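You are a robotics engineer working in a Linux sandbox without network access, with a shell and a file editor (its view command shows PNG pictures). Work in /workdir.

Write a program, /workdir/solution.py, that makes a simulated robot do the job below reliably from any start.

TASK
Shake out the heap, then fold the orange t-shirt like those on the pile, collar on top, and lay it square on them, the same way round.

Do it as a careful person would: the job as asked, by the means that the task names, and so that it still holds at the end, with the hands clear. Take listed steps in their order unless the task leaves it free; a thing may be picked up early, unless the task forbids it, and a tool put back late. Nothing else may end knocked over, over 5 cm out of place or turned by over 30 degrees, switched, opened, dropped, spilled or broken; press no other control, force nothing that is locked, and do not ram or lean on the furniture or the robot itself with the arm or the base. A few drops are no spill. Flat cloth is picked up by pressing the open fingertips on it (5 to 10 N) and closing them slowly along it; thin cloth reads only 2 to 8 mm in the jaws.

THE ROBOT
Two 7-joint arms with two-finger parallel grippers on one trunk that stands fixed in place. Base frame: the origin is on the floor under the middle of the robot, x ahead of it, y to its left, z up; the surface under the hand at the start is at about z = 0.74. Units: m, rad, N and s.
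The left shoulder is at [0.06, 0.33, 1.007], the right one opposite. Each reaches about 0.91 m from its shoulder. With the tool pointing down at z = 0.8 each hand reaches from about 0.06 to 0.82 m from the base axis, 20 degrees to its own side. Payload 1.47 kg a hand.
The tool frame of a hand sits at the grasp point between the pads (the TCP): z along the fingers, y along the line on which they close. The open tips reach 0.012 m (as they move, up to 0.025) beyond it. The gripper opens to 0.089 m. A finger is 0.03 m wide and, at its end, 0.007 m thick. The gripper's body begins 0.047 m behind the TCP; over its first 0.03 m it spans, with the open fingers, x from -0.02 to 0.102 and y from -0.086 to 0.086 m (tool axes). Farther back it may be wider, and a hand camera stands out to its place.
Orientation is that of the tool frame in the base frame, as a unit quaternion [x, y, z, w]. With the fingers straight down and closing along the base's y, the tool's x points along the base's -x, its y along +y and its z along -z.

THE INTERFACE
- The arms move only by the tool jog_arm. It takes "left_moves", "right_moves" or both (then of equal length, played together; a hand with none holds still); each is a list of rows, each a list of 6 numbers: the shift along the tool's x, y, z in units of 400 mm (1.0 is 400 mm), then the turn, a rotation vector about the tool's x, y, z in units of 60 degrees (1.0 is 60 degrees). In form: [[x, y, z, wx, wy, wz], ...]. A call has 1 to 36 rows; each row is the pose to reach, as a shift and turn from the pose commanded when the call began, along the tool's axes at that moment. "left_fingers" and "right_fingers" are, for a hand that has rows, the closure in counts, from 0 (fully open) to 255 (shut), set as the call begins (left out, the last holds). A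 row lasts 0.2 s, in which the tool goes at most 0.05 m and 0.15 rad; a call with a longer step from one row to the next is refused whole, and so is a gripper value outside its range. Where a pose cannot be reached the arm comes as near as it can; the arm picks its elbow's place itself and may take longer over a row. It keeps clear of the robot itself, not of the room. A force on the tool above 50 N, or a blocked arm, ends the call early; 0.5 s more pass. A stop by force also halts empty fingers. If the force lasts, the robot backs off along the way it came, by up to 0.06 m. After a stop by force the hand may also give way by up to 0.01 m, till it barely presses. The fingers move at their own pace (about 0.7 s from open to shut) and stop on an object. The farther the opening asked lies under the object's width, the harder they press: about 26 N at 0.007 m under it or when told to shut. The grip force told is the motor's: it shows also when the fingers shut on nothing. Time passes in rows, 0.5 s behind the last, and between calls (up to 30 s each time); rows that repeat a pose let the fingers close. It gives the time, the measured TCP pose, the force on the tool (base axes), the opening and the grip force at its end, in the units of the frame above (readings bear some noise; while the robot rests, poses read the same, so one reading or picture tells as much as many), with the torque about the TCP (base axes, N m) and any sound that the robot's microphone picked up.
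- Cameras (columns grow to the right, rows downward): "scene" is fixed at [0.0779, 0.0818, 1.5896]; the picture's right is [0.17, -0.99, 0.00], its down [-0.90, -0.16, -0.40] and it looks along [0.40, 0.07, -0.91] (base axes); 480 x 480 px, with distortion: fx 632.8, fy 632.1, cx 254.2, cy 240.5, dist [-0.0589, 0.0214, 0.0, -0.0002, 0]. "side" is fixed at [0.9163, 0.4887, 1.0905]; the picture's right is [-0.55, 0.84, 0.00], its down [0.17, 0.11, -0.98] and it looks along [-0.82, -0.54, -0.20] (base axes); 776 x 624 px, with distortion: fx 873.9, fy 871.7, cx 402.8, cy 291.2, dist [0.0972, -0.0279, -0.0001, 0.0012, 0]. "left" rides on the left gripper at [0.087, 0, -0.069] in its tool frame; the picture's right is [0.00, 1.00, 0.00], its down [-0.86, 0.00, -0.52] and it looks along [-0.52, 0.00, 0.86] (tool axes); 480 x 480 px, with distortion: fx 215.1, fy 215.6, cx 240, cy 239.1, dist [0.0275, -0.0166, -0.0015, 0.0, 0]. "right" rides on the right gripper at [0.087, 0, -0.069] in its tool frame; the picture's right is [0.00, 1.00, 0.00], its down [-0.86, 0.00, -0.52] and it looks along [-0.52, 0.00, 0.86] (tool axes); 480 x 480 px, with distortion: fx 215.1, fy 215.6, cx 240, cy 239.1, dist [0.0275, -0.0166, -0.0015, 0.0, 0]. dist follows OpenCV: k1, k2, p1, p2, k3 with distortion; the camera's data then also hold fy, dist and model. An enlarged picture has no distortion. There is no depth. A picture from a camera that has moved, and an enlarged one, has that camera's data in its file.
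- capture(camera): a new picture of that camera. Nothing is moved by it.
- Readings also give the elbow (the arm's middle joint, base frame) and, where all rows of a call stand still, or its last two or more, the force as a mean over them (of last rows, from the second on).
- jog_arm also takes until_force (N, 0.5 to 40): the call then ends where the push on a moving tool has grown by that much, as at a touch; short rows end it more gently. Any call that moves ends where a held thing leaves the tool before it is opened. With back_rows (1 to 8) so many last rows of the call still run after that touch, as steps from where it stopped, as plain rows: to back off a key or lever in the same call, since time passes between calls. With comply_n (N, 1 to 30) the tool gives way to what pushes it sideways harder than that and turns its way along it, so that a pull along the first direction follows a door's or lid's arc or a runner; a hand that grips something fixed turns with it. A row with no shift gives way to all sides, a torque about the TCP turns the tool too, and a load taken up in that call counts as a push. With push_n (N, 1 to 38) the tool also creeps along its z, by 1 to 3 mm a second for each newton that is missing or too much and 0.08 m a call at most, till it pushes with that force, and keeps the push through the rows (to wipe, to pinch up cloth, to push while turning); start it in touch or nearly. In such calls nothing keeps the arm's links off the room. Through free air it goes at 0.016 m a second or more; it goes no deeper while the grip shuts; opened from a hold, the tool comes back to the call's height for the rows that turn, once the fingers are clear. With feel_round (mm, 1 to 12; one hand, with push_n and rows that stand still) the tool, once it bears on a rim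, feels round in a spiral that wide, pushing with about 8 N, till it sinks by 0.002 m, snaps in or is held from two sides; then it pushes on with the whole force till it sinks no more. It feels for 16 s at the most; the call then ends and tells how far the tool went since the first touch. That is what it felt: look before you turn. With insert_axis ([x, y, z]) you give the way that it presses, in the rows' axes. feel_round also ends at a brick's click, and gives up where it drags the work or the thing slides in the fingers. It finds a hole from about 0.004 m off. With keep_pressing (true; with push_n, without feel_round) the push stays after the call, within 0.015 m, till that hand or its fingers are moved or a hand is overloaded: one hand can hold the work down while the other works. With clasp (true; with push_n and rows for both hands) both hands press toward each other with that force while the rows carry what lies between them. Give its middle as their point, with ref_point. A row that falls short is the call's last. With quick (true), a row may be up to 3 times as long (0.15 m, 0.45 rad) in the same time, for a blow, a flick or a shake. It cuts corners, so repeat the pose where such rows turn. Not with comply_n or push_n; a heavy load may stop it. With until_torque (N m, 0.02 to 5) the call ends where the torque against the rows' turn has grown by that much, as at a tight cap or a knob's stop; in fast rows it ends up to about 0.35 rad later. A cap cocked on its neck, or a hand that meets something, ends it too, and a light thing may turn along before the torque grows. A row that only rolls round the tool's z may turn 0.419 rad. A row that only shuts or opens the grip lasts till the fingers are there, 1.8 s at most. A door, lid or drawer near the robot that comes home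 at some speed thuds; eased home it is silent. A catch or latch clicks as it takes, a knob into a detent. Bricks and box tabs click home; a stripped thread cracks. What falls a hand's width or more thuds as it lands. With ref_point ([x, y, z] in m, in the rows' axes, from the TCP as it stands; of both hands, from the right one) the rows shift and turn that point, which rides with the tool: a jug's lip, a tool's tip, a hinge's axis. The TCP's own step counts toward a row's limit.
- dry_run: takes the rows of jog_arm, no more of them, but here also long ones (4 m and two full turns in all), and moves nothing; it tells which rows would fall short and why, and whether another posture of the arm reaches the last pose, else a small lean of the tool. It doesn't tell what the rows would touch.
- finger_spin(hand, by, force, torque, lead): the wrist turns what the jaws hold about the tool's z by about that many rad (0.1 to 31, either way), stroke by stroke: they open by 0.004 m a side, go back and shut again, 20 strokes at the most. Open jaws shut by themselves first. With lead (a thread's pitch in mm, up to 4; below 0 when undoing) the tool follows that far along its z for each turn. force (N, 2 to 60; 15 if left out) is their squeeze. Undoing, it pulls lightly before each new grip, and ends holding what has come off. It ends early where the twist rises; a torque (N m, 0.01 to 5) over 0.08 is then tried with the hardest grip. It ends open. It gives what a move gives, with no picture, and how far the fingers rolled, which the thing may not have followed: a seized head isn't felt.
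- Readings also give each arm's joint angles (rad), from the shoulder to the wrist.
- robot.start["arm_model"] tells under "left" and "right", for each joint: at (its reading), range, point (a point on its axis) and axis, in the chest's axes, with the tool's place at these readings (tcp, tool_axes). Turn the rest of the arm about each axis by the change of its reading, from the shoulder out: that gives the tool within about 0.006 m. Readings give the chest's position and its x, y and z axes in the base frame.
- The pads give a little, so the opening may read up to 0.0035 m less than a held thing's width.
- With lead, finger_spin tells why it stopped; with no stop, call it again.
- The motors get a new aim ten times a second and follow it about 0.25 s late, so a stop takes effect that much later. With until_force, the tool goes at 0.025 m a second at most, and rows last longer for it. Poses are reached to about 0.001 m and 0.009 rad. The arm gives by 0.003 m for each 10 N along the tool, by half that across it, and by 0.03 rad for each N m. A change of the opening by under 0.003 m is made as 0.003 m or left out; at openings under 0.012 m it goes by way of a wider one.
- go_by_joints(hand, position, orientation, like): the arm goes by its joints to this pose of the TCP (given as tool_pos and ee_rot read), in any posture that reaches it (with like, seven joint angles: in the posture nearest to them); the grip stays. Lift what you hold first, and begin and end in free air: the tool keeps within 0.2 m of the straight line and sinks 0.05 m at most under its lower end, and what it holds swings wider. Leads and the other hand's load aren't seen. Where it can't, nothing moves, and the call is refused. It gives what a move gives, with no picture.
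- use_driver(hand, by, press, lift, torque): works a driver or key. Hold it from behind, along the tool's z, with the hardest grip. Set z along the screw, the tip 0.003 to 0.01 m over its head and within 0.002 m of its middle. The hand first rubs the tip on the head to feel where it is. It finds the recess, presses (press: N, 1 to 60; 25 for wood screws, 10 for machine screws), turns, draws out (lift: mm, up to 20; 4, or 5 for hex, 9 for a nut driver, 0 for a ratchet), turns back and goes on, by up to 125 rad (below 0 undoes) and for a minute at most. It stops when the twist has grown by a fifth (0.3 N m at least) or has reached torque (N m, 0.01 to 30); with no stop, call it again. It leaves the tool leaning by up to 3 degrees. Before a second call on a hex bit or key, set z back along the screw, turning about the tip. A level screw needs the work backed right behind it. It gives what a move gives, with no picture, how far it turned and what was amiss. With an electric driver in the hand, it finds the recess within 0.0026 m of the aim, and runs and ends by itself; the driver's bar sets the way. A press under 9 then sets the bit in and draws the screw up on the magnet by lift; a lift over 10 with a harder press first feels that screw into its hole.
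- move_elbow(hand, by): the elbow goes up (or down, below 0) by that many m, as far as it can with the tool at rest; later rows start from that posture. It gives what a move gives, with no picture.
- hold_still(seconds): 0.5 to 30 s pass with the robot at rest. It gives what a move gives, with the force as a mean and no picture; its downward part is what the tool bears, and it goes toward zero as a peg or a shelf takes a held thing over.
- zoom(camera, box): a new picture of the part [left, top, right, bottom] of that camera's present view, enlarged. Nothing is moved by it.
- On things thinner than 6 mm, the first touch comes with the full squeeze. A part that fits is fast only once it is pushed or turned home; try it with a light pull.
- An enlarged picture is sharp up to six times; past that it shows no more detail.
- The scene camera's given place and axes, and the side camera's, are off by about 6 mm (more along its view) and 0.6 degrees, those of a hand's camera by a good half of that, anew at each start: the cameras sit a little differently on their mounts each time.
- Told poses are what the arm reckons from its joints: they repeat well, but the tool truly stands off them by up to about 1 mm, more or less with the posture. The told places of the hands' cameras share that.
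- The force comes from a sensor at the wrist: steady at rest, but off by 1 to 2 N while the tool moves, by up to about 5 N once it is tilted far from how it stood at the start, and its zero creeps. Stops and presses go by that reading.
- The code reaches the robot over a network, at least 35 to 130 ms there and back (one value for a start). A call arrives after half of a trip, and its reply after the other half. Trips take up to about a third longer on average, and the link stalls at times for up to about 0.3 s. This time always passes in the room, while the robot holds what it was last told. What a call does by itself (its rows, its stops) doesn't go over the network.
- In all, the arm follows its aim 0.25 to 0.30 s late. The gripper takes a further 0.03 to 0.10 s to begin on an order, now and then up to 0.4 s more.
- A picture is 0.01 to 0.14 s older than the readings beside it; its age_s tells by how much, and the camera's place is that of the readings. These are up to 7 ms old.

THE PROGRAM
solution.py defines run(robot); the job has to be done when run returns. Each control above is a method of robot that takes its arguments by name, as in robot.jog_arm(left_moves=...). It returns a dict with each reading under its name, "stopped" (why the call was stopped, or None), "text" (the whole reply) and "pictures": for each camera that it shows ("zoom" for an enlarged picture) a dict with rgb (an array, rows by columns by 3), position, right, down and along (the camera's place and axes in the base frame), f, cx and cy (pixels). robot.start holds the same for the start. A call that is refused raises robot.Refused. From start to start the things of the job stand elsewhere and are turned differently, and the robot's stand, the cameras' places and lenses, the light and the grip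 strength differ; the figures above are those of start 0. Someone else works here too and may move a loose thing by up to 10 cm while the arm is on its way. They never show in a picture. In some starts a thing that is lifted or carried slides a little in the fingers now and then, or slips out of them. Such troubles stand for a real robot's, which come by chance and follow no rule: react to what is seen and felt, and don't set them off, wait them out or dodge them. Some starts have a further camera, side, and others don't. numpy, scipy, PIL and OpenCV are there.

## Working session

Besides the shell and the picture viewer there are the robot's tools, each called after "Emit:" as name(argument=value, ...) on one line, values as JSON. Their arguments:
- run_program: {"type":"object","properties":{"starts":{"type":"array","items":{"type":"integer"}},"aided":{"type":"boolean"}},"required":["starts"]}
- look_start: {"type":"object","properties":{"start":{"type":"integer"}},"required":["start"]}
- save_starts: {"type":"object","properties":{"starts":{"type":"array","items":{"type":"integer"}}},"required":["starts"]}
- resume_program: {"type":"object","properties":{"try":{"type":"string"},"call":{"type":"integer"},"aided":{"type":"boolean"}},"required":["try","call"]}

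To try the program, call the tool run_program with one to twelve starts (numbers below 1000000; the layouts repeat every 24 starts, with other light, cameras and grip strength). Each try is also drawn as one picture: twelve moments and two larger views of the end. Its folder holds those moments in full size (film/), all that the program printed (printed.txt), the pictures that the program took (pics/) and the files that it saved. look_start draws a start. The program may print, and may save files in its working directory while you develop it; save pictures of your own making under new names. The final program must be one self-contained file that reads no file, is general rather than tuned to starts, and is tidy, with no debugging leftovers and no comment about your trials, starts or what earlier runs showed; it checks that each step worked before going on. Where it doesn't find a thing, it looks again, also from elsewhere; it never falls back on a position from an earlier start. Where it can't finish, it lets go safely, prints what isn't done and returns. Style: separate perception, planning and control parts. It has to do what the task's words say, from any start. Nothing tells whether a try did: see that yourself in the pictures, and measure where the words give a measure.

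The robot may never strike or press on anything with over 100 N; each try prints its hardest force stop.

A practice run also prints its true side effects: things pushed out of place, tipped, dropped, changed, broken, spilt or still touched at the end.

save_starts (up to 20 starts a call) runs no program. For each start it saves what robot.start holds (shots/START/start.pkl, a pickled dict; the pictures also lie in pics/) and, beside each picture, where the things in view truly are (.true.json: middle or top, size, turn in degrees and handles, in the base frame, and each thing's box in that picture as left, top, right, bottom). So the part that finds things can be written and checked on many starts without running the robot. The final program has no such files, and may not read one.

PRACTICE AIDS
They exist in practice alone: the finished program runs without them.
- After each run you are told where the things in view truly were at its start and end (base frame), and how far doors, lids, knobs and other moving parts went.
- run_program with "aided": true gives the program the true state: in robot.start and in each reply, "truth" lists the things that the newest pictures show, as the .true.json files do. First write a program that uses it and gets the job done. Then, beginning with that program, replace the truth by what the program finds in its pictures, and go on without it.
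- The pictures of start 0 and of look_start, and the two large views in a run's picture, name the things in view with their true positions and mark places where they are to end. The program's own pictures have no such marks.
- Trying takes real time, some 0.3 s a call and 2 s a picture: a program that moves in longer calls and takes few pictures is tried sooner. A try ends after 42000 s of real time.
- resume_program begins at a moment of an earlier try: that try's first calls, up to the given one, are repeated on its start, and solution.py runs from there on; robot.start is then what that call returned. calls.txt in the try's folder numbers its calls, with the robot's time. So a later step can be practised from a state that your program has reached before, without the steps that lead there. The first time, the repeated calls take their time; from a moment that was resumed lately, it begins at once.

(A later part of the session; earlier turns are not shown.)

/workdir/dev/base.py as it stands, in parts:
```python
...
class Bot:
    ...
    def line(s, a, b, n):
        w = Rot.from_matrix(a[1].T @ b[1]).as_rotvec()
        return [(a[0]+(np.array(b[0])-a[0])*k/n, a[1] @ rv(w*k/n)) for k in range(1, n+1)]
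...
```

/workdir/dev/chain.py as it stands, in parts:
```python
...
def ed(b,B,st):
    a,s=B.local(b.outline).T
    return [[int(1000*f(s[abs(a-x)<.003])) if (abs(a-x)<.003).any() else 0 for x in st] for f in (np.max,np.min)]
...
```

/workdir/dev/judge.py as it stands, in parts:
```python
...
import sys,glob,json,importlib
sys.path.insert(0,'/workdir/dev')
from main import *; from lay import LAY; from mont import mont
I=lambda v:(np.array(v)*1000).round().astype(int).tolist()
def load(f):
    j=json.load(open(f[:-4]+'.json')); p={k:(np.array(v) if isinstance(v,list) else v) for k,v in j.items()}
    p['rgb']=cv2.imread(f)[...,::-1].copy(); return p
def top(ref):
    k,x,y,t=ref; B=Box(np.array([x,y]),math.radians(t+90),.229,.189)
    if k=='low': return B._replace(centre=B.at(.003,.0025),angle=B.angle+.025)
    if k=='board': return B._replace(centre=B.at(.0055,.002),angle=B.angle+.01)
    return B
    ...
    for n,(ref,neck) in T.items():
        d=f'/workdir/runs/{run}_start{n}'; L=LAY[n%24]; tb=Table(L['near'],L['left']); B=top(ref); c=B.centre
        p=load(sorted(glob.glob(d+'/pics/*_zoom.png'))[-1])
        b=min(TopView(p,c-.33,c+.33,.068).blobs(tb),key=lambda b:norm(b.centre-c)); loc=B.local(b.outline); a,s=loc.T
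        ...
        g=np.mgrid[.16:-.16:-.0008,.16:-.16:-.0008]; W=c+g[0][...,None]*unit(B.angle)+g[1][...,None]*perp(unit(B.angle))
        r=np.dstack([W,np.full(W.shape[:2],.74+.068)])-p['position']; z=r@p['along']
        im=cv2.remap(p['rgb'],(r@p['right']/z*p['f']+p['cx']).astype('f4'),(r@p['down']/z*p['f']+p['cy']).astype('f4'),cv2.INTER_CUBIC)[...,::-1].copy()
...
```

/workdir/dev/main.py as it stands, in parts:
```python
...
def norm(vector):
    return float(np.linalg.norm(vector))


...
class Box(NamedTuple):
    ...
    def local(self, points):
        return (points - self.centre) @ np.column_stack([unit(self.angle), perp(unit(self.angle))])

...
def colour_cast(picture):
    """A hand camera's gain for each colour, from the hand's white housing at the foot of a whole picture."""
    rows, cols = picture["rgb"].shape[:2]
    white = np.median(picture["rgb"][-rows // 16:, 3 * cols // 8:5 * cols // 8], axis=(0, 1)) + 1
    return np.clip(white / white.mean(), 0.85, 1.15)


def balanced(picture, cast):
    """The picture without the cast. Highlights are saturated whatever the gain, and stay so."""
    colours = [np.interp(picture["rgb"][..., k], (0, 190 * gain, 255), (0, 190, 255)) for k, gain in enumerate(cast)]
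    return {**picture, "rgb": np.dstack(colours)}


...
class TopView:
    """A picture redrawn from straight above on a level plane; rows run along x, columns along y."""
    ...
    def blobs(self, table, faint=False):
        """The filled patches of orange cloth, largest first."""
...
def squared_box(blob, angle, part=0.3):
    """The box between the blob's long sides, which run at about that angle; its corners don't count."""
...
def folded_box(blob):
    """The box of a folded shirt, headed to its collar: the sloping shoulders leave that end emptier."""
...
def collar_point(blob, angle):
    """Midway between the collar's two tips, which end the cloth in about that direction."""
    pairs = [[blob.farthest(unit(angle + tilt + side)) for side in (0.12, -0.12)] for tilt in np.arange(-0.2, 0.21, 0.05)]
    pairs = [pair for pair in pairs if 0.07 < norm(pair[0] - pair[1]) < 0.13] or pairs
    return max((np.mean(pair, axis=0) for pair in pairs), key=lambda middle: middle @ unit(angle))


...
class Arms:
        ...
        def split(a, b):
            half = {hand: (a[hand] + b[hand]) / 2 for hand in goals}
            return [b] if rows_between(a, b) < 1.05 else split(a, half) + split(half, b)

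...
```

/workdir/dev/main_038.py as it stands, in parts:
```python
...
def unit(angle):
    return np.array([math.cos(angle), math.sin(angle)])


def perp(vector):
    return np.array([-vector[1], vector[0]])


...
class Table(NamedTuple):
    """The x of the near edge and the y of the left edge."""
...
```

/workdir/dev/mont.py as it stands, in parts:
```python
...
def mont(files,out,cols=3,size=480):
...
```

Emit:
run_program(starts=[144004,144007,144009,144010,144012,144014,144015,144016,144017,144018,144020,144023])

```text
start 144004: the program ran to its end; ended at 260 s after 117 calls; force stops 0; side effects: none; picture: runs/040_start144004/film.png
truly, at the start (base frame, m): orange t-shirt middle [0.378, -0.086, 0.772], its own corners (two of the hem, then the upper outer ends) [[0.394, -0.164, 0.741], [0.376, -0.094, 0.741], [0.469, -0.023, 0.741], [0.31, -0.152, 0.741]], the middle of its top edge [0.388, 0.0, 0.745], 20% lying open; folded orange t-shirt middle [0.415, -0.535, 0.783], turned -74.0 degrees; folded orange t-shirt middle [0.413, -0.539, 0.762], turned -76.0 degrees
truly, at the end (base frame, m): orange t-shirt middle [0.402, -0.529, 0.809], its own corners (two of the hem, then the upper outer ends) [[0.476, -0.473, 0.818], [0.484, -0.516, 0.809], [0.442, -0.485, 0.812], [0.448, -0.523, 0.809]], the middle of its top edge [0.509, -0.497, 0.795], 25% lying open; folded orange t-shirt middle [0.414, -0.527, 0.783], turned -73.0 degrees; pile board middle [0.409, -0.531, 0.746], turned -73.0 degrees
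The shirt lies folded on the pile.

start 144007: the program ran to its end; ended at 251 s after 113 calls; force stops 0; side effects: none; picture: runs/040_start144007/film.png
truly, at the start (base frame, m): orange t-shirt middle [0.434, -0.052, 0.772], its own corners (two of the hem, then the upper outer ends) [[0.406, -0.126, 0.741], [0.428, -0.056, 0.741], [0.544, -0.047, 0.741], [0.341, -0.07, 0.741]], the middle of its top edge [0.488, 0.016, 0.745], 20% lying open; folded orange t-shirt middle [0.435, -0.423, 0.783], turned -100.0 degrees; folded orange t-shirt middle [0.432, -0.425, 0.762], turned -101.0 degrees; pile board middle [0.429, -0.424, 0.746], turned -100.0 degrees
truly, at the end (base frame, m): orange t-shirt middle [0.43, -0.414, 0.808], its own corners (two of the hem, then the upper outer ends) [[0.527, -0.415, 0.797], [0.527, -0.483, 0.806], [0.474, -0.374, 0.814], [0.466, -0.439, 0.798]], the middle of its top edge [0.537, -0.423, 0.795], 25% lying open; folded orange t-shirt middle [0.44, -0.419, 0.783], turned -97.0 degrees; folded orange t-shirt middle [0.436, -0.422, 0.762], turned -99.0 degrees; pile board middle [0.434, -0.421, 0.746], turned -98.0 degrees
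The shirt lies folded on the pile.

start 144009: the program ran to its end; ended at 264 s after 124 calls; force stops 0; side effects: none; picture: runs/040_start144009/film.png
truly, at the start (base frame, m): orange t-shirt middle [0.424, 0.05, 0.772], its own corners (two of the hem, then the upper outer ends) [[0.441, -0.028, 0.741], [0.422, 0.042, 0.741], [0.514, 0.113, 0.741], [0.357, -0.016, 0.741]], the middle of its top edge [0.434, 0.136, 0.745], 21% lying open
truly, at the end (base frame, m): orange t-shirt middle [0.489, -0.47, 0.808], its own corners (two of the hem, then the upper outer ends) [[0.584, -0.419, 0.813], [0.566, -0.492, 0.81], [0.517, -0.447, 0.812], [0.528, -0.513, 0.807]], the middle of its top edge [0.598, -0.465, 0.795], 25% lying open; folded orange t-shirt middle [0.496, -0.476, 0.783], turned -91.0 degrees; folded orange t-shirt middle [0.494, -0.479, 0.762], turned -93.0 degrees; pile board middle [0.491, -0.478, 0.746], turned -92.0 degrees
The shirt lies folded on the pile.

start 144010: the program ran to its end; ended at 249 s after 110 calls; force stops 0; side effects: none; picture: runs/040_start144010/film.png
truly, at the start (base frame, m): orange t-shirt middle [0.605, -0.088, 0.772], its own corners (two of the hem, then the upper outer ends) [[0.622, -0.165, 0.741], [0.603, -0.095, 0.741], [0.696, -0.024, 0.741], [0.537, -0.153, 0.741]], the middle of its top edge [0.615, -0.001, 0.745], 21% lying open; folded orange t-shirt middle [0.565, -0.483, 0.783], turned -73.0 degrees; folded orange t-shirt middle [0.563, -0.486, 0.762], turned -74.0 degrees; pile board middle [0.56, -0.487, 0.746], turned -73.0 degrees
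truly, at the end (base frame, m): orange t-shirt middle [0.551, -0.479, 0.811], its own corners (two of the hem, then the upper outer ends) [[0.634, -0.396, 0.807], [0.648, -0.48, 0.804], [0.587, -0.416, 0.821], [0.577, -0.5, 0.808]], the middle of its top edge [0.65, -0.436, 0.802], 25% lying open; folded orange t-shirt middle [0.563, -0.477, 0.783], turned -71.0 degrees; folded orange t-shirt middle [0.561, -0.481, 0.762], turned -73.0 degrees; pile board middle [0.558, -0.481, 0.746], turned -72.0 degrees
The shirt lies folded on the pile.

start 144012: the program ran to its end; ended at 256 s after 114 calls; force stops 0; side effects: none; picture: runs/040_start144012/film.png
truly, at the start (base frame, m): orange t-shirt middle [0.547, -0.048, 0.772], its own corners (two of the hem, then the upper outer ends) [[0.539, -0.126, 0.741], [0.543, -0.054, 0.741], [0.652, -0.014, 0.741], [0.463, -0.09, 0.741]], the middle of its top edge [0.583, 0.032, 0.745], 20% lying open; folded orange t-shirt middle [0.525, -0.505, 0.783], turned -117.0 degrees; folded orange t-shirt middle [0.521, -0.506, 0.762], turned -118.0 degrees; pile board middle [0.518, -0.505, 0.746], turned -118.0 degrees
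truly, at the end (base frame, m): orange t-shirt middle [0.522, -0.493, 0.809], its own corners (two of the hem, then the upper outer ends) [[0.627, -0.504, 0.806], [0.591, -0.554, 0.807], [0.571, -0.474, 0.811], [0.569, -0.519, 0.8]], the middle of its top edge [0.619, -0.545, 0.795], 25% lying open; folded orange t-shirt middle [0.526, -0.501, 0.783], turned -117.0 degrees; folded orange t-shirt middle [0.522, -0.502, 0.762], turned -118.0 degrees; pile board middle [0.52, -0.5, 0.746], turned -117.0 degrees
The shirt lies folded on the pile.

start 144014: the program ran to its end; ended at 236 s after 107 calls; force stops 0; side effects: none; picture: runs/040_start144014/film.png
truly, at the start (base frame, m): orange t-shirt middle [0.463, -0.087, 0.772], its own corners (two of the hem, then the upper outer ends) [[0.448, -0.165, 0.741], [0.458, -0.093, 0.741], [0.57, -0.062, 0.741], [0.375, -0.122, 0.741]], the middle of its top edge [0.504, -0.011, 0.745], 21% lying open
truly, at the end (base frame, m): orange t-shirt middle [0.502, -0.456, 0.808], its own corners (two of the hem, then the upper outer ends) [[0.613, -0.456, 0.803], [0.581, -0.498, 0.802], [0.544, -0.437, 0.807], [0.51, -0.474, 0.808]], the middle of its top edge [0.612, -0.489, 0.795], 24% lying open; folded orange t-shirt middle [0.512, -0.459, 0.783], turned -105.0 degrees; folded orange t-shirt middle [0.508, -0.461, 0.762], turned -107.0 degrees; pile board middle [0.505, -0.459, 0.746], turned -106.0 degrees
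The shirt lies folded on the pile.

start 144015: the program ran to its end; ended at 234 s after 107 calls; force stops 0; side effects: none; picture: runs/040_start144015/film.png
truly, at the start (base frame, m): orange t-shirt middle [0.617, 0.073, 0.772], its own corners (two of the hem, then the upper outer ends) [[0.647, -0.001, 0.741], [0.616, 0.065, 0.741], [0.695, 0.151, 0.741], [0.562, -0.004, 0.741]], the middle of its top edge [0.612, 0.159, 0.745], 21% lying open
truly, at the end (base frame, m): orange t-shirt middle [0.612, -0.445, 0.809], its own corners (two of the hem, then the upper outer ends) [[0.674, -0.359, 0.797], [0.698, -0.433, 0.809], [0.624, -0.399, 0.81], [0.672, -0.457, 0.811]], the middle of its top edge [0.713, -0.397, 0.795], 25% lying open; folded orange t-shirt middle [0.623, -0.442, 0.783], turned -62.0 degrees; folded orange t-shirt middle [0.622, -0.446, 0.762], turned -64.0 degrees; pile board middle [0.619, -0.446, 0.746], turned -63.0 degrees
The shirt lies folded on the pile.

start 144016: the program ran to its end; ended at 230 s after 106 calls; force stops 0; side effects: none; picture: runs/040_start144016/film.png
truly, at the start (base frame, m): orange t-shirt middle [0.475, 0.053, 0.772], its own corners (two of the hem, then the upper outer ends) [[0.483, -0.026, 0.741], [0.471, 0.046, 0.741], [0.571, 0.106, 0.741], [0.4, -0.006, 0.741]], the middle of its top edge [0.494, 0.137, 0.745], 21% lying open; folded orange t-shirt middle [0.497, -0.404, 0.783], turned -75.0 degrees; folded orange t-shirt middle [0.496, -0.408, 0.762], turned -76.0 degrees; pile board middle [0.493, -0.408, 0.746], turned -76.0 degrees
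truly, at the end (base frame, m): orange t-shirt middle [0.49, -0.4, 0.809], its own corners (two of the hem, then the upper outer ends) [[0.563, -0.343, 0.817], [0.584, -0.402, 0.805], [0.508, -0.344, 0.824], [0.536, -0.437, 0.806]], the middle of its top edge [0.594, -0.373, 0.796], 25% lying open; folded orange t-shirt middle [0.497, -0.4, 0.783], turned -73.0 degrees; folded orange t-shirt middle [0.495, -0.403, 0.762], turned -75.0 degrees; pile board middle [0.492, -0.403, 0.746], turned -74.0 degrees
The shirt lies folded on the pile.

start 144017: the program ran to its end; ended at 278 s after 125 calls; force stops 0; side effects: none; picture: runs/040_start144017/film.png
truly, at the start (base frame, m): orange t-shirt middle [0.45, -0.111, 0.772], its own corners (two of the hem, then the upper outer ends) [[0.47, -0.188, 0.741], [0.448, -0.118, 0.741], [0.538, -0.044, 0.741], [0.385, -0.179, 0.741]], the middle of its top edge [0.457, -0.024, 0.745], 21% lying open
truly, at the end (base frame, m): orange t-shirt middle [0.483, -0.568, 0.808], its own corners (two of the hem, then the upper outer ends) [[0.582, -0.519, 0.798], [0.571, -0.592, 0.814], [0.534, -0.532, 0.81], [0.529, -0.609, 0.807]], the middle of its top edge [0.588, -0.579, 0.795], 25% lying open; folded orange t-shirt middle [0.491, -0.575, 0.783], turned -96.0 degrees; folded orange t-shirt middle [0.488, -0.577, 0.762], turned -97.0 degrees; pile board middle [0.485, -0.573, 0.746], turned -95.0 degrees
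The shirt lies folded on the pile.

start 144018: the program ran to its end; ended at 272 s after 127 calls; force stops 0; side effects: none; picture: runs/040_start144018/film.png
truly, at the start (base frame, m): orange t-shirt middle [0.406, -0.127, 0.772], its own corners (two of the hem, then the upper outer ends) [[0.41, -0.206, 0.741], [0.402, -0.134, 0.741], [0.504, -0.077, 0.741], [0.329, -0.182, 0.741]], the middle of its top edge [0.428, -0.043, 0.745], 21% lying open; folded orange t-shirt middle [0.534, -0.53, 0.783], turned -71.0 degrees
truly, at the end (base frame, m): orange t-shirt middle [0.526, -0.535, 0.808], its own corners (two of the hem, then the upper outer ends) [[0.612, -0.475, 0.802], [0.637, -0.547, 0.801], [0.575, -0.495, 0.819], [0.555, -0.514, 0.799]], the middle of its top edge [0.634, -0.495, 0.795], 27% lying open; folded orange t-shirt middle [0.533, -0.527, 0.783], turned -69.0 degrees; folded orange t-shirt middle [0.531, -0.531, 0.762], turned -70.0 degrees; pile board middle [0.528, -0.531, 0.746], turned -70.0 degrees
The shirt lies folded on the pile.

start 144020: the program ran to its end; ended at 245 s after 110 calls; force stops 0; side effects: none; picture: runs/040_start144020/film.png
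truly, at the start (base frame, m): orange t-shirt middle [0.396, -0.129, 0.772], its own corners (two of the hem, then the upper outer ends) [[0.385, -0.208, 0.741], [0.392, -0.135, 0.741], [0.503, -0.1, 0.741], [0.31, -0.168, 0.741]], the middle of its top edge [0.435, -0.052, 0.745], 20% lying open; folded orange t-shirt middle [0.435, -0.588, 0.783], turned -74.0 degrees; folded orange t-shirt middle [0.433, -0.592, 0.762], turned -75.0 degrees; pile board middle [0.43, -0.592, 0.746], turned -74.0 degrees
truly, at the end (base frame, m): orange t-shirt middle [0.429, -0.583, 0.81], its own corners (two of the hem, then the upper outer ends) [[0.497, -0.56, 0.83], [0.539, -0.577, 0.804], [0.453, -0.532, 0.821], [0.474, -0.575, 0.807]], the middle of its top edge [0.535, -0.554, 0.809], 25% lying open; folded orange t-shirt middle [0.439, -0.58, 0.783], turned -71.0 degrees; folded orange t-shirt middle [0.437, -0.584, 0.762], turned -73.0 degrees; pile board middle [0.434, -0.584, 0.746], turned -72.0 degrees
The shirt lies folded on the pile.

start 144023: the program ran to its end; ended at 250 s after 108 calls; force stops 0; side effects: none; picture: runs/040_start144023/film.png
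truly, at the start (base frame, m): orange t-shirt middle [0.379, -0.111, 0.772], its own corners (two of the hem, then the upper outer ends) [[0.403, -0.187, 0.741], [0.377, -0.119, 0.741], [0.463, -0.039, 0.741], [0.318, -0.184, 0.741]], the middle of its top edge [0.381, -0.025, 0.745], 21% lying open; folded orange t-shirt middle [0.567, -0.474, 0.783], turned -84.0 degrees; folded orange t-shirt middle [0.564, -0.477, 0.762], turned -85.0 degrees; pile board middle [0.562, -0.477, 0.746], turned -84.0 degrees
truly, at the end (base frame, m): orange t-shirt middle [0.555, -0.465, 0.81], its own corners (two of the hem, then the upper outer ends) [[0.643, -0.433, 0.817], [0.655, -0.493, 0.809], [0.585, -0.418, 0.806], [0.592, -0.506, 0.812]], the middle of its top edge [0.658, -0.453, 0.798], 24% lying open; folded orange t-shirt middle [0.568, -0.465, 0.783], turned -82.0 degrees; folded orange t-shirt middle [0.565, -0.468, 0.762], turned -83.0 degrees; pile board middle [0.562, -0.468, 0.746], turned -82.0 degrees
The shirt lies folded on the pile.
```

```bash
cd /workdir; cat > dev/truth040.py <<'E'
T={144004:(('top',.414,-.527,-73),(.509,-.497)),144007:(('top',.44,-.419,-97),(.537,-.423)),144009:(('top',.496,-.476,-91),(.598,-.465)),
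144010:(('top',.563,-.477,-71),(.65,-.436)),144012:(('top',.526,-.501,-117),(.619,-.545)),144014:(('top',.512,-.459,-105),(.612,-.489)),
144015:(('top',.623,-.442,-62),(.713,-.397)),144016:(('top',.497,-.4,-73),(.594,-.373)),144017:(('top',.491,-.575,-96),(.588,-.579)),
144018:(('top',.533,-.527,-69),(.634,-.495)),144020:(('top',.439,-.58,-71),(.535,-.554)),144023:(('top',.568,-.465,-82),(.658,-.453))}
E
python3 dev/judge.py 040; grep -h "did not work" runs/03[89]_*/printed.txt runs/040_*/printed.txt | sort | uniq -c
```

```text
144004 size [229, 178] ends [-119, 110] sides [91, -87] L [80, 85, 91, 89] R [-79, -80, -85, -86] neck [100, 1] turn 0.4 fill 0.89
144007 size [227, 181] ends [-115, 112] sides [95, -86] L [79, 88, 94, 94] R [-78, -82, -84, -85] neck [97, 8] turn 1.3 fill 0.88
144009 size [235, 181] ends [-119, 116] sides [98, -83] L [81, 90, 96, 97] R [-78, -81, -82, -82] neck [102, 13] turn 2.7 fill 0.89
144010 size [230, 179] ends [-127, 103] sides [91, -88] L [82, 84, 90, 90] R [-81, -84, -87, -85] neck [96, 10] turn 1.5 fill 0.89
144012 size [222, 180] ends [-111, 111] sides [95, -85] L [80, 86, 91, 94] R [-79, -82, -83, -84] neck [103, 3] turn 1.6 fill 0.89
144014 size [230, 173] ends [-118, 112] sides [89, -85] L [80, 84, 87, 88] R [-79, -82, -83, -84] neck [104, -3] turn 0.8 fill 0.91
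144015 size [233, 178] ends [-123, 110] sides [94, -83] L [82, 88, 93, 93] R [-79, -82, -83, -82] neck [101, -3] turn 1.5 fill 0.89
144016 size [227, 177] ends [-109, 118] sides [93, -84] L [78, 84, 92, 90] R [-80, -78, -84, -83] neck [101, -3] turn 1.0 fill 0.88
144017 size [233, 188] ends [-120, 113] sides [103, -85] L [79, 88, 98, 102] R [-80, -83, -84, -84] neck [97, 6] turn 4.4 fill 0.88
144018 size [227, 184] ends [-119, 108] sides [88, -96] L [82, 84, 88, 87] R [-84, -88, -95, -90] neck [106, -6] turn -1.4 fill 0.89
144020 size [229, 179] ends [-114, 115] sides [91, -88] L [78, 84, 89, 88] R [-79, -81, -86, -87] neck [99, -7] turn -0.4 fill 0.87
144023 size [230, 183] ends [-118, 112] sides [99, -84] L [83, 88, 98, 97] R [-77, -79, -82, -83] neck [91, -1] turn 2.2 fill 0.88
```

View /workdir/view/m.png

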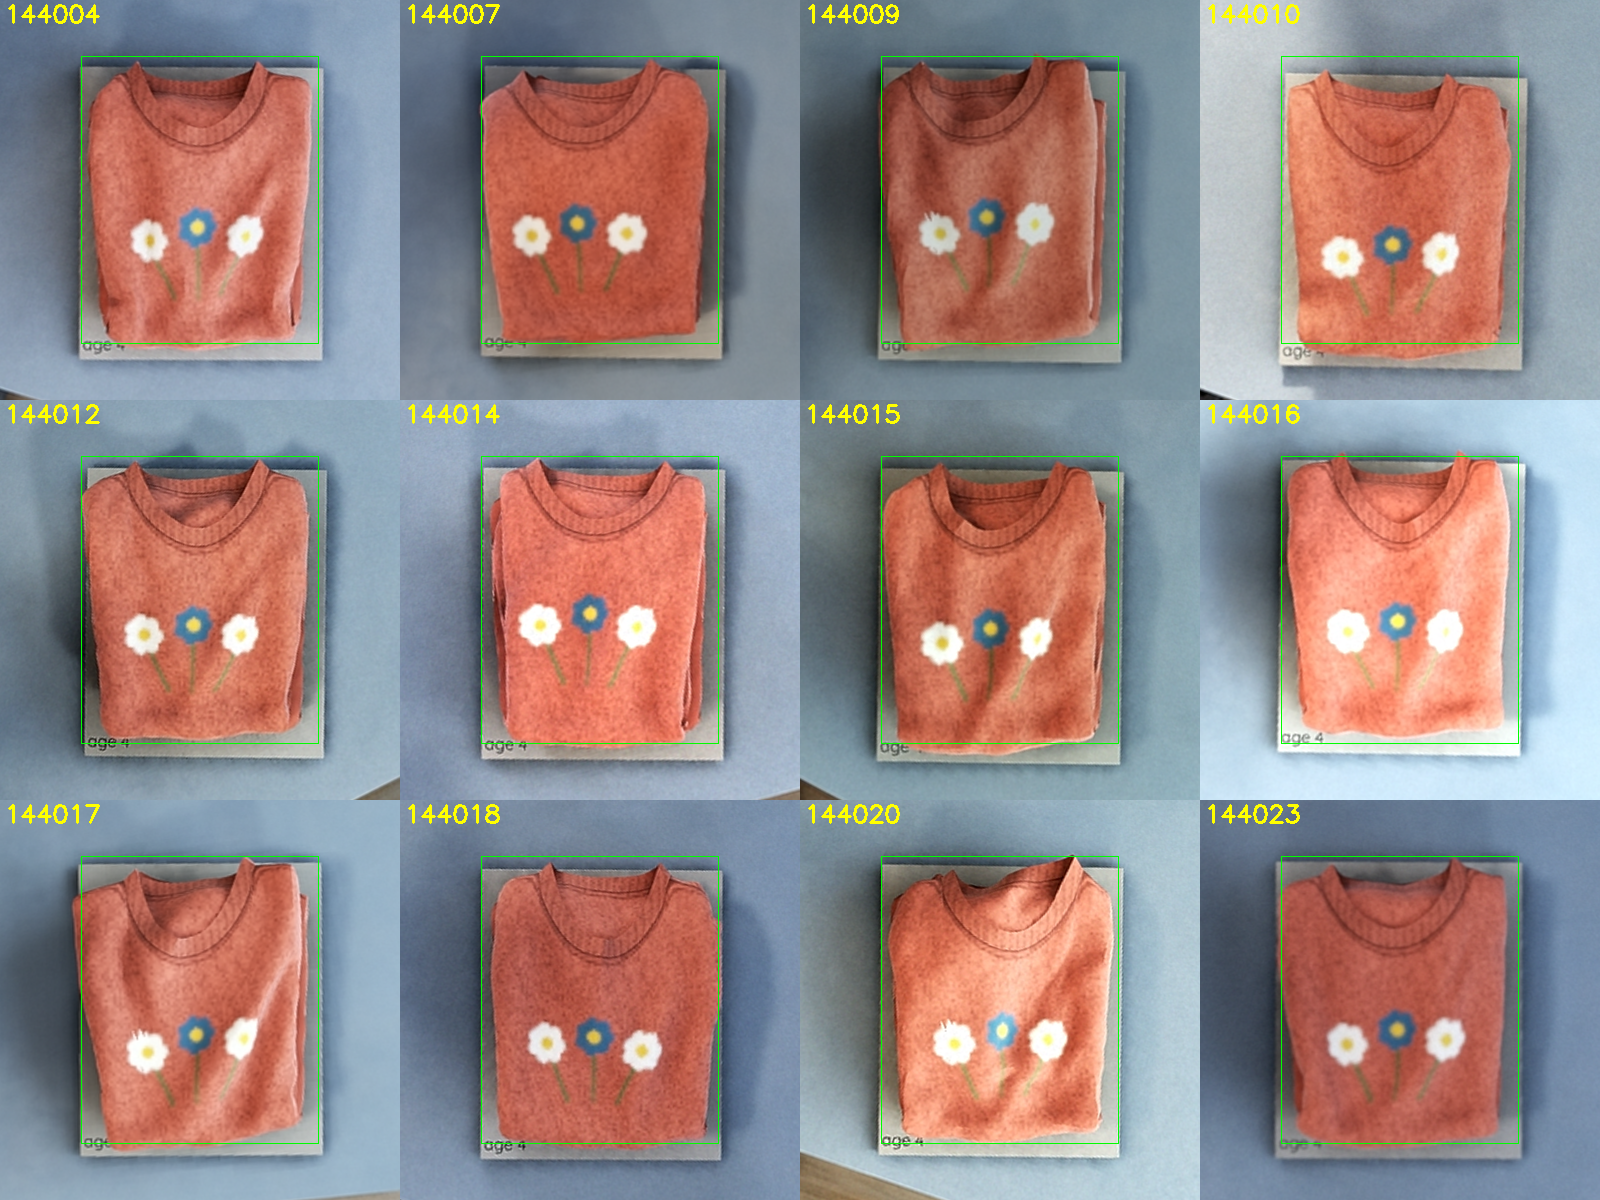

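```bash
cd /workdir
cat dev/chain2.py; cat > dev/own.py <<'E'
"""python3 dev/own.py RUN start..: final picture enlarged, with the bare pile's outline (cyan) and the nominal box (green)"""
import sys; sys.path.insert(0,'/workdir/dev')
from judge import *
run=sys.argv[1]; T=importlib.import_module('truth'+run).T; ims=[]
for n in map(int,sys.argv[2:]):
    ref,neck=T[n]; d=f'/workdir/runs/{run}_start{n}'; L=LAY[n%24]; tb=Table(L['near'],L['left']); B=top(ref); c=B.centre
    z=sorted(glob.glob(d+'/pics/*_zoom.png')); p=load(z[-1]); k=.0005
    g=np.mgrid[.135:-.135:-k,.135:-.135:-k]; W=c+g[0][...,None]*unit(B.angle)+g[1][...,None]*perp(unit(B.angle))
    r=np.dstack([W,np.full(W.shape[:2],.74+.068)])-p['position']; zz=r@p['along']
    im=cv2.remap(p['rgb'],(r@p['right']/zz*p['f']+p['cx']).astype('f4'),(r@p['down']/zz*p['f']+p['cy']).astype('f4'),cv2.INTER_CUBIC)[...,::-1].copy()
    q=lambda v:int((.135-v)/k)
    for s in range(-100,101,10): cv2.line(im,(q(s/1000),q(0)-(6 if s%50 else 14)),(q(s/1000),q(0)+6),(0,255,255),1)
    cv2.rectangle(im,(q(.0945),q(.1145)),(q(-.0945),q(-.1145)),(0,255,0),1); cv2.putText(im,str(n),(4,22),0,.8,(0,255,255),2); ims.append(im)
mont(ims,'/workdir/view/m.png',3,540)
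E
python3 dev/own.py 040 144014 144009 144016 144004 144015 144012; python3 dev/chain2.py 038,039,040 2>&1 | cut -c1-220 | tail -45
```

```text
import sys,glob,importlib,pickle
sys.path.insert(0,'/workdir/dev')
from chain import *
def flower(p,b,h):
    v=TopView(p,b.centre-.3,b.centre+.3,h); r,g,bl=v.rgb.transpose(2,0,1)
    m=cv2.fillPoly(np.zeros(r.shape,'u1'),[((b.outline-v.low)/v.cell)[:,::-1].round().astype('i4')],1)>0
    m=ndimage.binary_erosion(m,iterations=15)&(bl>r+10)
    return np.array([v.x[m].mean(),v.y[m].mean()]) if m.sum()>30 else np.array([np.nan]*2)
rows=[]
for run in sys.argv[1].split(','):
    T=importlib.import_module('truth'+run).T
    for n,(ref,neck) in T.items():
        d=f'/workdir/runs/{run}_start{n}'; L=LAY[n%24]; tb=Table(L['near'],L['left']); B=top(ref); c=B.centre
        ls=looks(d,tb); k=[i for i,(f,p,b) in enumerate(ls) if squared_box(b,0).length>.37 and folded_strip(b,.165)][0]
        pp=ls[1][1]; c0=ls[1][2].centre; pb=min(TopView(pp,c0-.33,c0+.33,.045).blobs(tb),key=lambda b:norm(b.centre-c0)); P=folded_box(pb)
        body=flat_shirt(ls[k-2][2]); b0=ls[k-2][2]
        site=plan_site(tb,P if n%24!=19 else pile_aside(P,tb)); drag=max(site.strip - body.centre[1] - 0.028, min(FIRST_DRAG, tb.left - body.centre[1] - 0.13))
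        b1=ls[k-1][2]; E=folded_side(b1,1,0.); c1=-E.local(collar_point(b1,E.angle))[1]
        a,s=E.local(b1.outline).T; rest=[-s[abs(a-x)<.003].min() for x in (-.17,-.05)]
        f,p,b=ls[k]; S=folded_strip(b,.165); e=ed(b,S,(0,.16)); col=I(S.local(collar_point(b,S.angle))[1])
        pe=ls[-1][1]; fb=min(TopView(pe,c-.33,c+.33,.068).blobs(tb),key=lambda b:norm(b.centre-c)); g=ed(fb,B,(-.09,.03,.07)); cf=I(B.local(collar_point(fb,B.angle))[1])
        r=[n,*I([P.width,drag,body.local(collar_point(b0,body.angle))[1],c1,*rest]),e[0][0]-e[1][0],e[0][1]-col,col-e[1][1],g[0][0]-g[1][0],max(g[0][1:])-cf,cf-min(g[1][1:]),I(np.ptp(B.local(fb.outline)[:,1])),int(100*squareness(pb)),int(100*squareness(fb))]
        rows.append(r)
names='n pileW drag col0 left1 restHem restMid stripW sL sR spine fL fR W pfill fill'.split()
print(*(f'{x:>7}' for x in names))
for r in rows: print(*(f'{x:7d}' for x in r))
A=np.array(rows,float); print(*(f'{x:7.1f}' for x in A.mean(0))); print(*(f'{x:7.1f}' for x in A.std(0)))
C=np.corrcoef(A.T)
for k in (4,7,11,12,13): print(f'{names[k]:>7}',*(f'{x:7.2f}' for x in C[k,1:]))
pickle.dump((names,A),open('/tmp/ch.pkl','wb'))
      n   pileW    drag    col0   left1 restHem restMid  stripW      sL      sR   spine      fL      fR       W   pfill    fill
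 200111     190      39       2      89     234     239     165      84      79     181      94      90     189      94      93
 200014     181      38       0      65     244     237     163      68      91     167      90      99     191      92      88
 200063     180      44       0      81     247     244     165      81      88     161      93      94     190      92      88
 200086     180      47       1      88     247     250     170      92      80     166      97      83     182      92      91
 200064     176      30       0      89     235     239     164      85      79     163     107      73     186      91      89
 200006     178      37       0      80     240     242     162      75      92     165      81      96     178      92      90
 200076     179      40       0      79     244     246     164      84      80     162      97      86     186      92      88
 200117     178      30       0      83     247     243     156      69      92     158      94      92     190      92      88
 200011     175      30       0      84     239     240     159      76      87     158      74     102     179      92      91
 200008     176      30       0      80     235     238     159      78      80     158      83      94     180      92      88
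 200115     177      40       1      85     237     238     163      79      86     160      83      95     180      91      90
 120015     177      30       0      89     244     241     164      79      84     159      89      90     180      92      88
 144000     177      30       0      86     234     236     166      83      84     162     104      81     186      91      87
 144001     177      53       1      78     239     239     162      76      90     158      89      91     182      91      87
 144002     178      46       0      85     239     241     159      83      78     164      87      96     184      91      89
 144003     180      37       0      84     240     243     169      81      90     169      94      94     191      91      87
 144005     178      30       0      83     251     244     159      76      84     159      83      92     179      92      87
 144006     179      48       0      83     243     242     169      82      88     167      85      95     184      92      89
 144008     180      30       0      89     241     246     166      84      79     162      91      88     180      92      89
 144011     180      54       0      79     258     253     166      82      78     165      82     100     184      91      87
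 144013     180      41       0      86     254     251     161      81      86     160      86      92     181      91      89
 144019     178      30       0      95     247     246     167      84      75     164      96      89     185      92      89
 144021     176      47       0      86     239     241     164      81      84     160      93      88     182      92      88
 144022     178      44       0      81     243     240     161      67      86     160      85      91     179      91      89
 144004     178      34       2      79     243     243     154      84      84     159      88      89     178      92      88
 144007     176      33       0      82     239     239     161      78      85     157      84      95     181      91      88
 144009     177      30       0      86     255     251     153      79      78     159      81      98     181      92      88
 144010     176      67       0      78     248     242     165      77      90     163      79      98     179      91      88
 144012     175      46       0      81     237     237     154      76      78     159      91      87     180      91      89
 144014     177      40       0      82     241     241     146      68      80     159      89      83     173      91      90
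 144015     178      30       0      94     251     254     161      87      75     161      93      83     178      92      89
 144016     177      30       0      80     236     241     166      87      80     158      93      83     177      91      88
 144017     177      49       0      82     246     243     156      80      83     159      93      93     188      91      87
 144018     175      67       0      83     244     239     165      84      86     166      92      91     184      92      89
 144020     176      30       0      89     245     244     162      84      78     157      99      77     179      91      87
 144023     180      30       0      82     243     244     162      84      81     160      91      90     183      92      87
160471.2   178.1    39.2     0.2    83.5   243.0   242.7   161.9    79.9    83.3   161.8    89.7    90.5   182.5    91.6    88.5
26551.7     2.6    10.1     0.5     5.2     5.9     4.5     4.9     5.6     4.8     4.5     6.8     6.3     4.3     0.6     1.3
  left1    0.03   -0.32    0.03    1.00    0.03    0.35    0.16    0.53   -0.55    0.07    0.33   -0.45   -0.13    0.16    0.29
 stripW    0.29    0.17   -0.00    0.16   -0.06    0.07    1.00    0.52    0.11    0.48    0.27   -0.05    0.39    0.14    0.01
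     fL    0.14   -0.19    0.04    0.33   -0.25   -0.06    0.27    0.43   -0.30    0.17    1.00   -0.81    0.43   -0.01   -0.12
     fR    0.09    0.29   -0.06   -0.45    0.28    0.02   -0.05   -0.40    0.47    0.10   -0.81    1.00    0.15    0.12    0.00
      W    0.44    0.09    0.01   -0.13   -0.00   -0.09    0.39    0.06    0.24    0.50    0.43    0.15    1.00    0.23   -0.14
```

View /workdir/view/m.png

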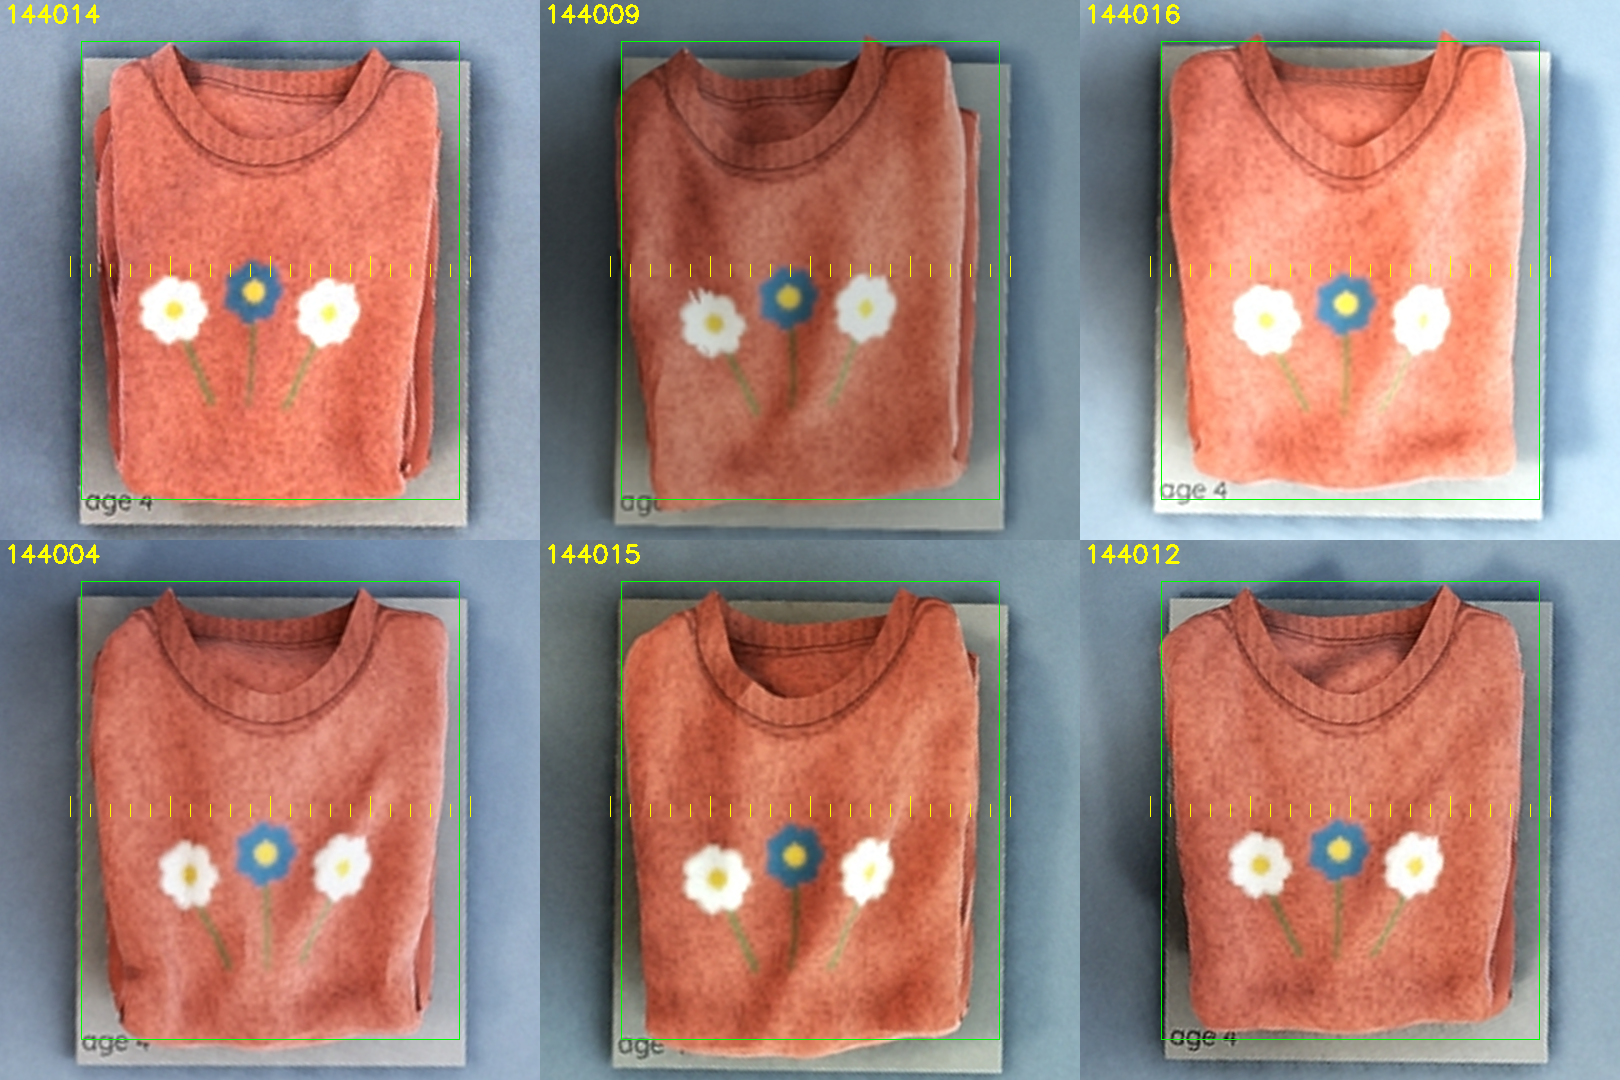

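```bash
cd /workdir; cat dev/chain.py | head -30; cat > dev/pre.py <<'E'
"""python3 dev/pre.py RUNS [show]: strip, then the bundle before and after the nudges, in the frame of the pile as seen before the lay"""
import sys,importlib; sys.path.insert(0,'/workdir/dev')
from chain import *
rows=[];ims=[]
for run in sys.argv[1].split(','):
    T=importlib.import_module('truth'+run).T
    for n in T:
        d=f'/workdir/runs/{run}_start{n}'; L=LAY[n%24]; tb=Table(L['near'],L['left'])
        z=[load(f) for f in sorted(glob.glob(d+'/pics/*_zoom.png'))]; cast=colour_cast(z[1])
        whole=[i for i,p in enumerate(z) if p['f']<280]; w=whole[-1]       # the check before the last lift
        def see(p,h,c):
            q=balanced(p,cast); return min(TopView(q,c-.3,c+.3,h).blobs(tb),key=lambda b:norm(b.centre-c))
        c=z[w+1]['position'][:2]; ang=math.radians(T[n][0][3]+90)
        pb=see(z[w-1],.045,c); c=pb.centre; P=squared_box(pb,folded_box(pb).angle)
        for j in range(w-2,w-7,-1):
            cs=z[j]['position'][:2]; bs=TopView(balanced(z[j],cast),cs-.4,cs+.4,.005).blobs(tb,True)
            if bs and squared_box(bs[0],0).length>.37: break
        S=squared_box(bs[0],0,.2); col=S.local(collar_point(bs[0],S.angle))[1]; se=ed(bs[0],S,(-.17,0,.16))
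        after=[p for p in z[w+1:] if norm(p['position'][:2]-z[w+1]['position'][:2])<.03]
        r=[n,*I([col]),*[se[0][k]-se[1][k] for k in range(3)]]
        for p in (after[0],after[-1]):
            b=see(p,.068,c); loc=P.local(b.outline); e=ed(b,P,(-.085,-.03))
            r+=[e[0][0],e[1][0],e[0][1],e[1][1],*I([loc[:,1].max(),loc[:,1].min()])]
        rows.append(r+[len(after)-1])
        for p in (after[0],after[-1]):
            k=.00085; g=np.mgrid[.135:-.135:-k,.115:-.115:-k]; W=P.centre+g[0][...,None]*unit(P.angle)+g[1][...,None]*perp(unit(P.angle))
            rr=np.dstack([W,np.full(W.shape[:2],.74+.068)])-p['position']; zz=rr@p['along']
            im=cv2.remap(p['rgb'],(rr@p['right']/zz*p['f']+p['cx']).astype('f4'),(rr@p['down']/zz*p['f']+p['cy']).astype('f4'),cv2.INTER_CUBIC)[...,::-1].copy()
            cv2.rectangle(im,(int((.115-.0945)/k),int((.135-.1145)/k)),(int((.115+.0945)/k),int((.135+.1145)/k)),(0,255,0),1); cv2.putText(im,str(n),(4,16),0,.6,(0,255,255),2); ims.append(im)
names='n col hem mid shl | spL spR mL mR maxL maxR | spL spR mL mR maxL maxR nud'.replace('| ','').split()
print(*(f'{x:>6}' for x in names))
for r in rows: print(*(f'{x:6d}' for x in r))
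A=np.array(rows,float); A[:,0]=0; print(*(f'{x:6.1f}' for x in A.mean(0))); print(*(f'{x:6.1f}' for x in A.std(0)))
pickle.dump((names,A),open('/tmp/pre.pkl','wb'))
ims=ims[-24:]; ims+= [ims[0]*0]*(-len(ims)%6); cv2.imwrite('/workdir/view/m.png',np.vstack([np.hstack(ims[i:i+6]) for i in range(0,len(ims),6)]))
E
sed -i 's/^import sys,importlib;/import sys,importlib,pickle;/' dev/pre.py; python3 dev/pre.py 038,039,040 2>&1 | tail -42
```

```text
"""strip vs final widths in unaided runs"""
import sys,glob,importlib
sys.path.insert(0,'/workdir/dev')
from judge import *
def ortho(p,B,h,R=.26,cell=.0013):
    g=np.mgrid[R:-R:-cell,R:-R:-cell]; W=B.centre+g[0][...,None]*unit(B.angle)+g[1][...,None]*perp(unit(B.angle))
    r=np.dstack([W,np.full(W.shape[:2],.74+h)])-p['position']; z=r@p['along']
    return cv2.remap(p['rgb'],(r@p['right']/z*p['f']+p['cx']).astype('f4'),(r@p['down']/z*p['f']+p['cy']).astype('f4'),cv2.INTER_CUBIC)[...,::-1].copy()
def looks(d,tb):
    out=[]
    for f in sorted(glob.glob(d+'/pics/*_zoom.png')):
        p=load(f)
        if p['f']<280: continue
        c=p['position'][:2]; v=TopView(p,c-.36,c+.36,.005); bs=v.blobs(tb)
        if bs: out.append((f,p,min(bs,key=lambda b:norm(b.centre-c))))
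    return out
def ed(b,B,st):
    a,s=B.local(b.outline).T
    return [[int(1000*f(s[abs(a-x)<.003])) if (abs(a-x)<.003).any() else 0 for x in st] for f in (np.max,np.min)]
if __name__=='__main__':
  rows={}
  for run in sys.argv[1].split(','):
    T=importlib.import_module('truth'+run).T
    for n,(ref,neck) in T.items():
        d=f'/workdir/runs/{run}_start{n}'; L=LAY[n%24]; tb=Table(L['near'],L['left']); B=top(ref); c=B.centre
        ls=looks(d,tb); k=[i for i,(f,p,b) in enumerate(ls) if squared_box(b,0).length>.37 and folded_strip(b,.165)]
        k=k[0]; f,p,b=ls[k]; S=folded_strip(b,.165); e=ed(b,S,(-.19,-.1,0,.1,.16))
        pe=ls[-1][1]; fb=min(TopView(pe,c-.33,c+.33,.068).blobs(tb),key=lambda b:norm(b.centre-c)); g=ed(fb,B,(-.09,-.03,.03,.07))
        ln=[round(norm(reaching(h,across(S,h,-.006,0.),level=True)[4:]@unit(S.angle)),2) for h in HANDS]
        print(n,L['near'],'at',I(S.centre),'ang',round(S.angle,2),'len',I(S.length),'w',I(S.width),'L',e[0],'R',e[1],'col',I(S.local(collar_point(b,S.angle))[1]),'lean',ln,'| end',[l-r for l,r in zip(*g)],'flare',g[0][3]-g[0][0],g[1][0]-g[1][3])
     n    col    hem    mid    shl    spL    spR     mL     mR   maxL   maxR    spL    spR     mL     mR   maxL   maxR    nud
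200111     -7    178    162    161     80    -80     84    -83     94    -86     80    -80     84    -84     91    -87      1
200014      3    175    163    162     82    -83     93    -87    110    -92     82    -83     92    -87     97    -93      3
200063      3    177    164    169     81    -80     90    -83     99    -95     81    -81     90    -84     94    -95      2
200086     -8    179    170    173     84    -79     85    -89     90    -96     85    -80     86    -88     91    -91      1
200064     -5    172    165    166     84    -81     95    -91    106   -101     85    -81     91    -90     93    -95      3
200006      4    176    164    168     84    -82     86    -85     91    -89     84    -82     86    -85     91    -89      0
200076     -8    171    164    164     80    -82     87    -84     94    -95     79    -82     87    -84     94    -94      1
200117     12    162    157    161     81    -80     86    -88    103    -92     81    -81     85    -89     97    -93      3
200011      5    165    159    163     78    -80     83    -85     91    -88     78    -80     83    -85     91    -88      0
200008      0    168    159    159     79    -79     81    -83     94    -86     79    -79     81    -83     94    -86      0
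200115      1    169    164    165     81    -80     86    -84     92    -88     81    -80     86    -84     92    -88      0
120015     -1    179    164    163     80    -81     83    -89     86    -94     80    -81     83    -89     86    -94      0
144000     -1    179    166    167     81    -81     88    -90     94    -97     81    -81     88    -89     93    -93      1
144001      3    164    162    166     79    -79     83    -86     89   -100     79    -79     83    -85     89    -94      2
144002     -5    163    159    161     81    -81     89    -84     94    -89     81    -81     89    -84     94    -89      0
144003     -1    172    170    172     87    -82     89    -88     96   -101     87    -82     89    -87     96    -96      1
144005      1    165    159    160     81    -79     84    -83     90    -90     81    -79     84    -83     90    -90      0
144006     -1    178    169    170     84    -81     90    -86     99    -88     84    -82     89    -87     94    -88      1
144008     -3    180    166    163     82    -80     85    -84     92    -87     82    -80     85    -84     92    -87      0
144011     -4    169    166    160     83    -81     88    -84     99    -87     83    -81     88    -84     95    -87      2
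144013     -5    161    162    169     81    -81     86    -85     92    -89     81    -81     86    -85     92    -89      0
144019     -4    177    167    159     82    -81     88    -83     97    -90     82    -82     88    -84     95    -90      2
144021     -1    175    164    166     81    -79     86    -84     96    -88     81    -81     85    -85     94    -90      1
144022      9    177    162    154     80    -80     83    -84     86    -94     80    -80     83    -84     86    -94      0
144004     -5    163    155    168     80    -80     83    -83     89    -95     81    -80     83    -83     89    -92      1
144007     -1    167    162    165     80    -80     87    -83     98    -89     79    -80     86    -83     93    -89      1
144009     -4    162    154    158     79    -81     87    -85     99    -88     79    -82     86    -85     93    -88      3
144010      4    172    165    168     83    -80     84    -83     91    -87     83    -80     84    -83     91    -87      0
144012     -2    162    155    155     78    -80     85    -83     97    -88     80    -80     85    -83     92    -88      1
144014      4    160    147    148     80    -80     83    -83     86    -87     80    -80     83    -83     86    -87      0
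144015    -16    173    161    162     81    -80     87    -83     93    -85     81    -80     87    -83     93    -85      0
144016     -8    168    166    167     80    -81     82    -81     89    -87     80    -81     82    -81     89    -87      0
144017     -1    162    157    164     80    -79     87    -84    110    -86     78    -82     84    -87     96    -90      3
144018     -4    176    166    170     83    -83     83    -89     86   -109     84    -82     84    -88     87    -96      3
144020     -9    171    164    164     80    -79     83    -84     89    -92     80    -79     83    -84     89    -92      0
144023     -7    176    163    167     81    -81     84    -85     93    -91     81    -81     84    -85     93    -91      0
   0.0   -1.7  170.6  162.3  163.8   81.1  -80.4   85.9  -84.9   94.3  -91.3   81.2  -80.7   85.6  -85.0   92.0  -90.3    1.0
   0.0    5.4    6.3    4.7    5.1    1.9    1.1    3.0    2.4    6.0    5.3    2.0    1.0    2.6    2.1    2.9    3.1    1.1
```

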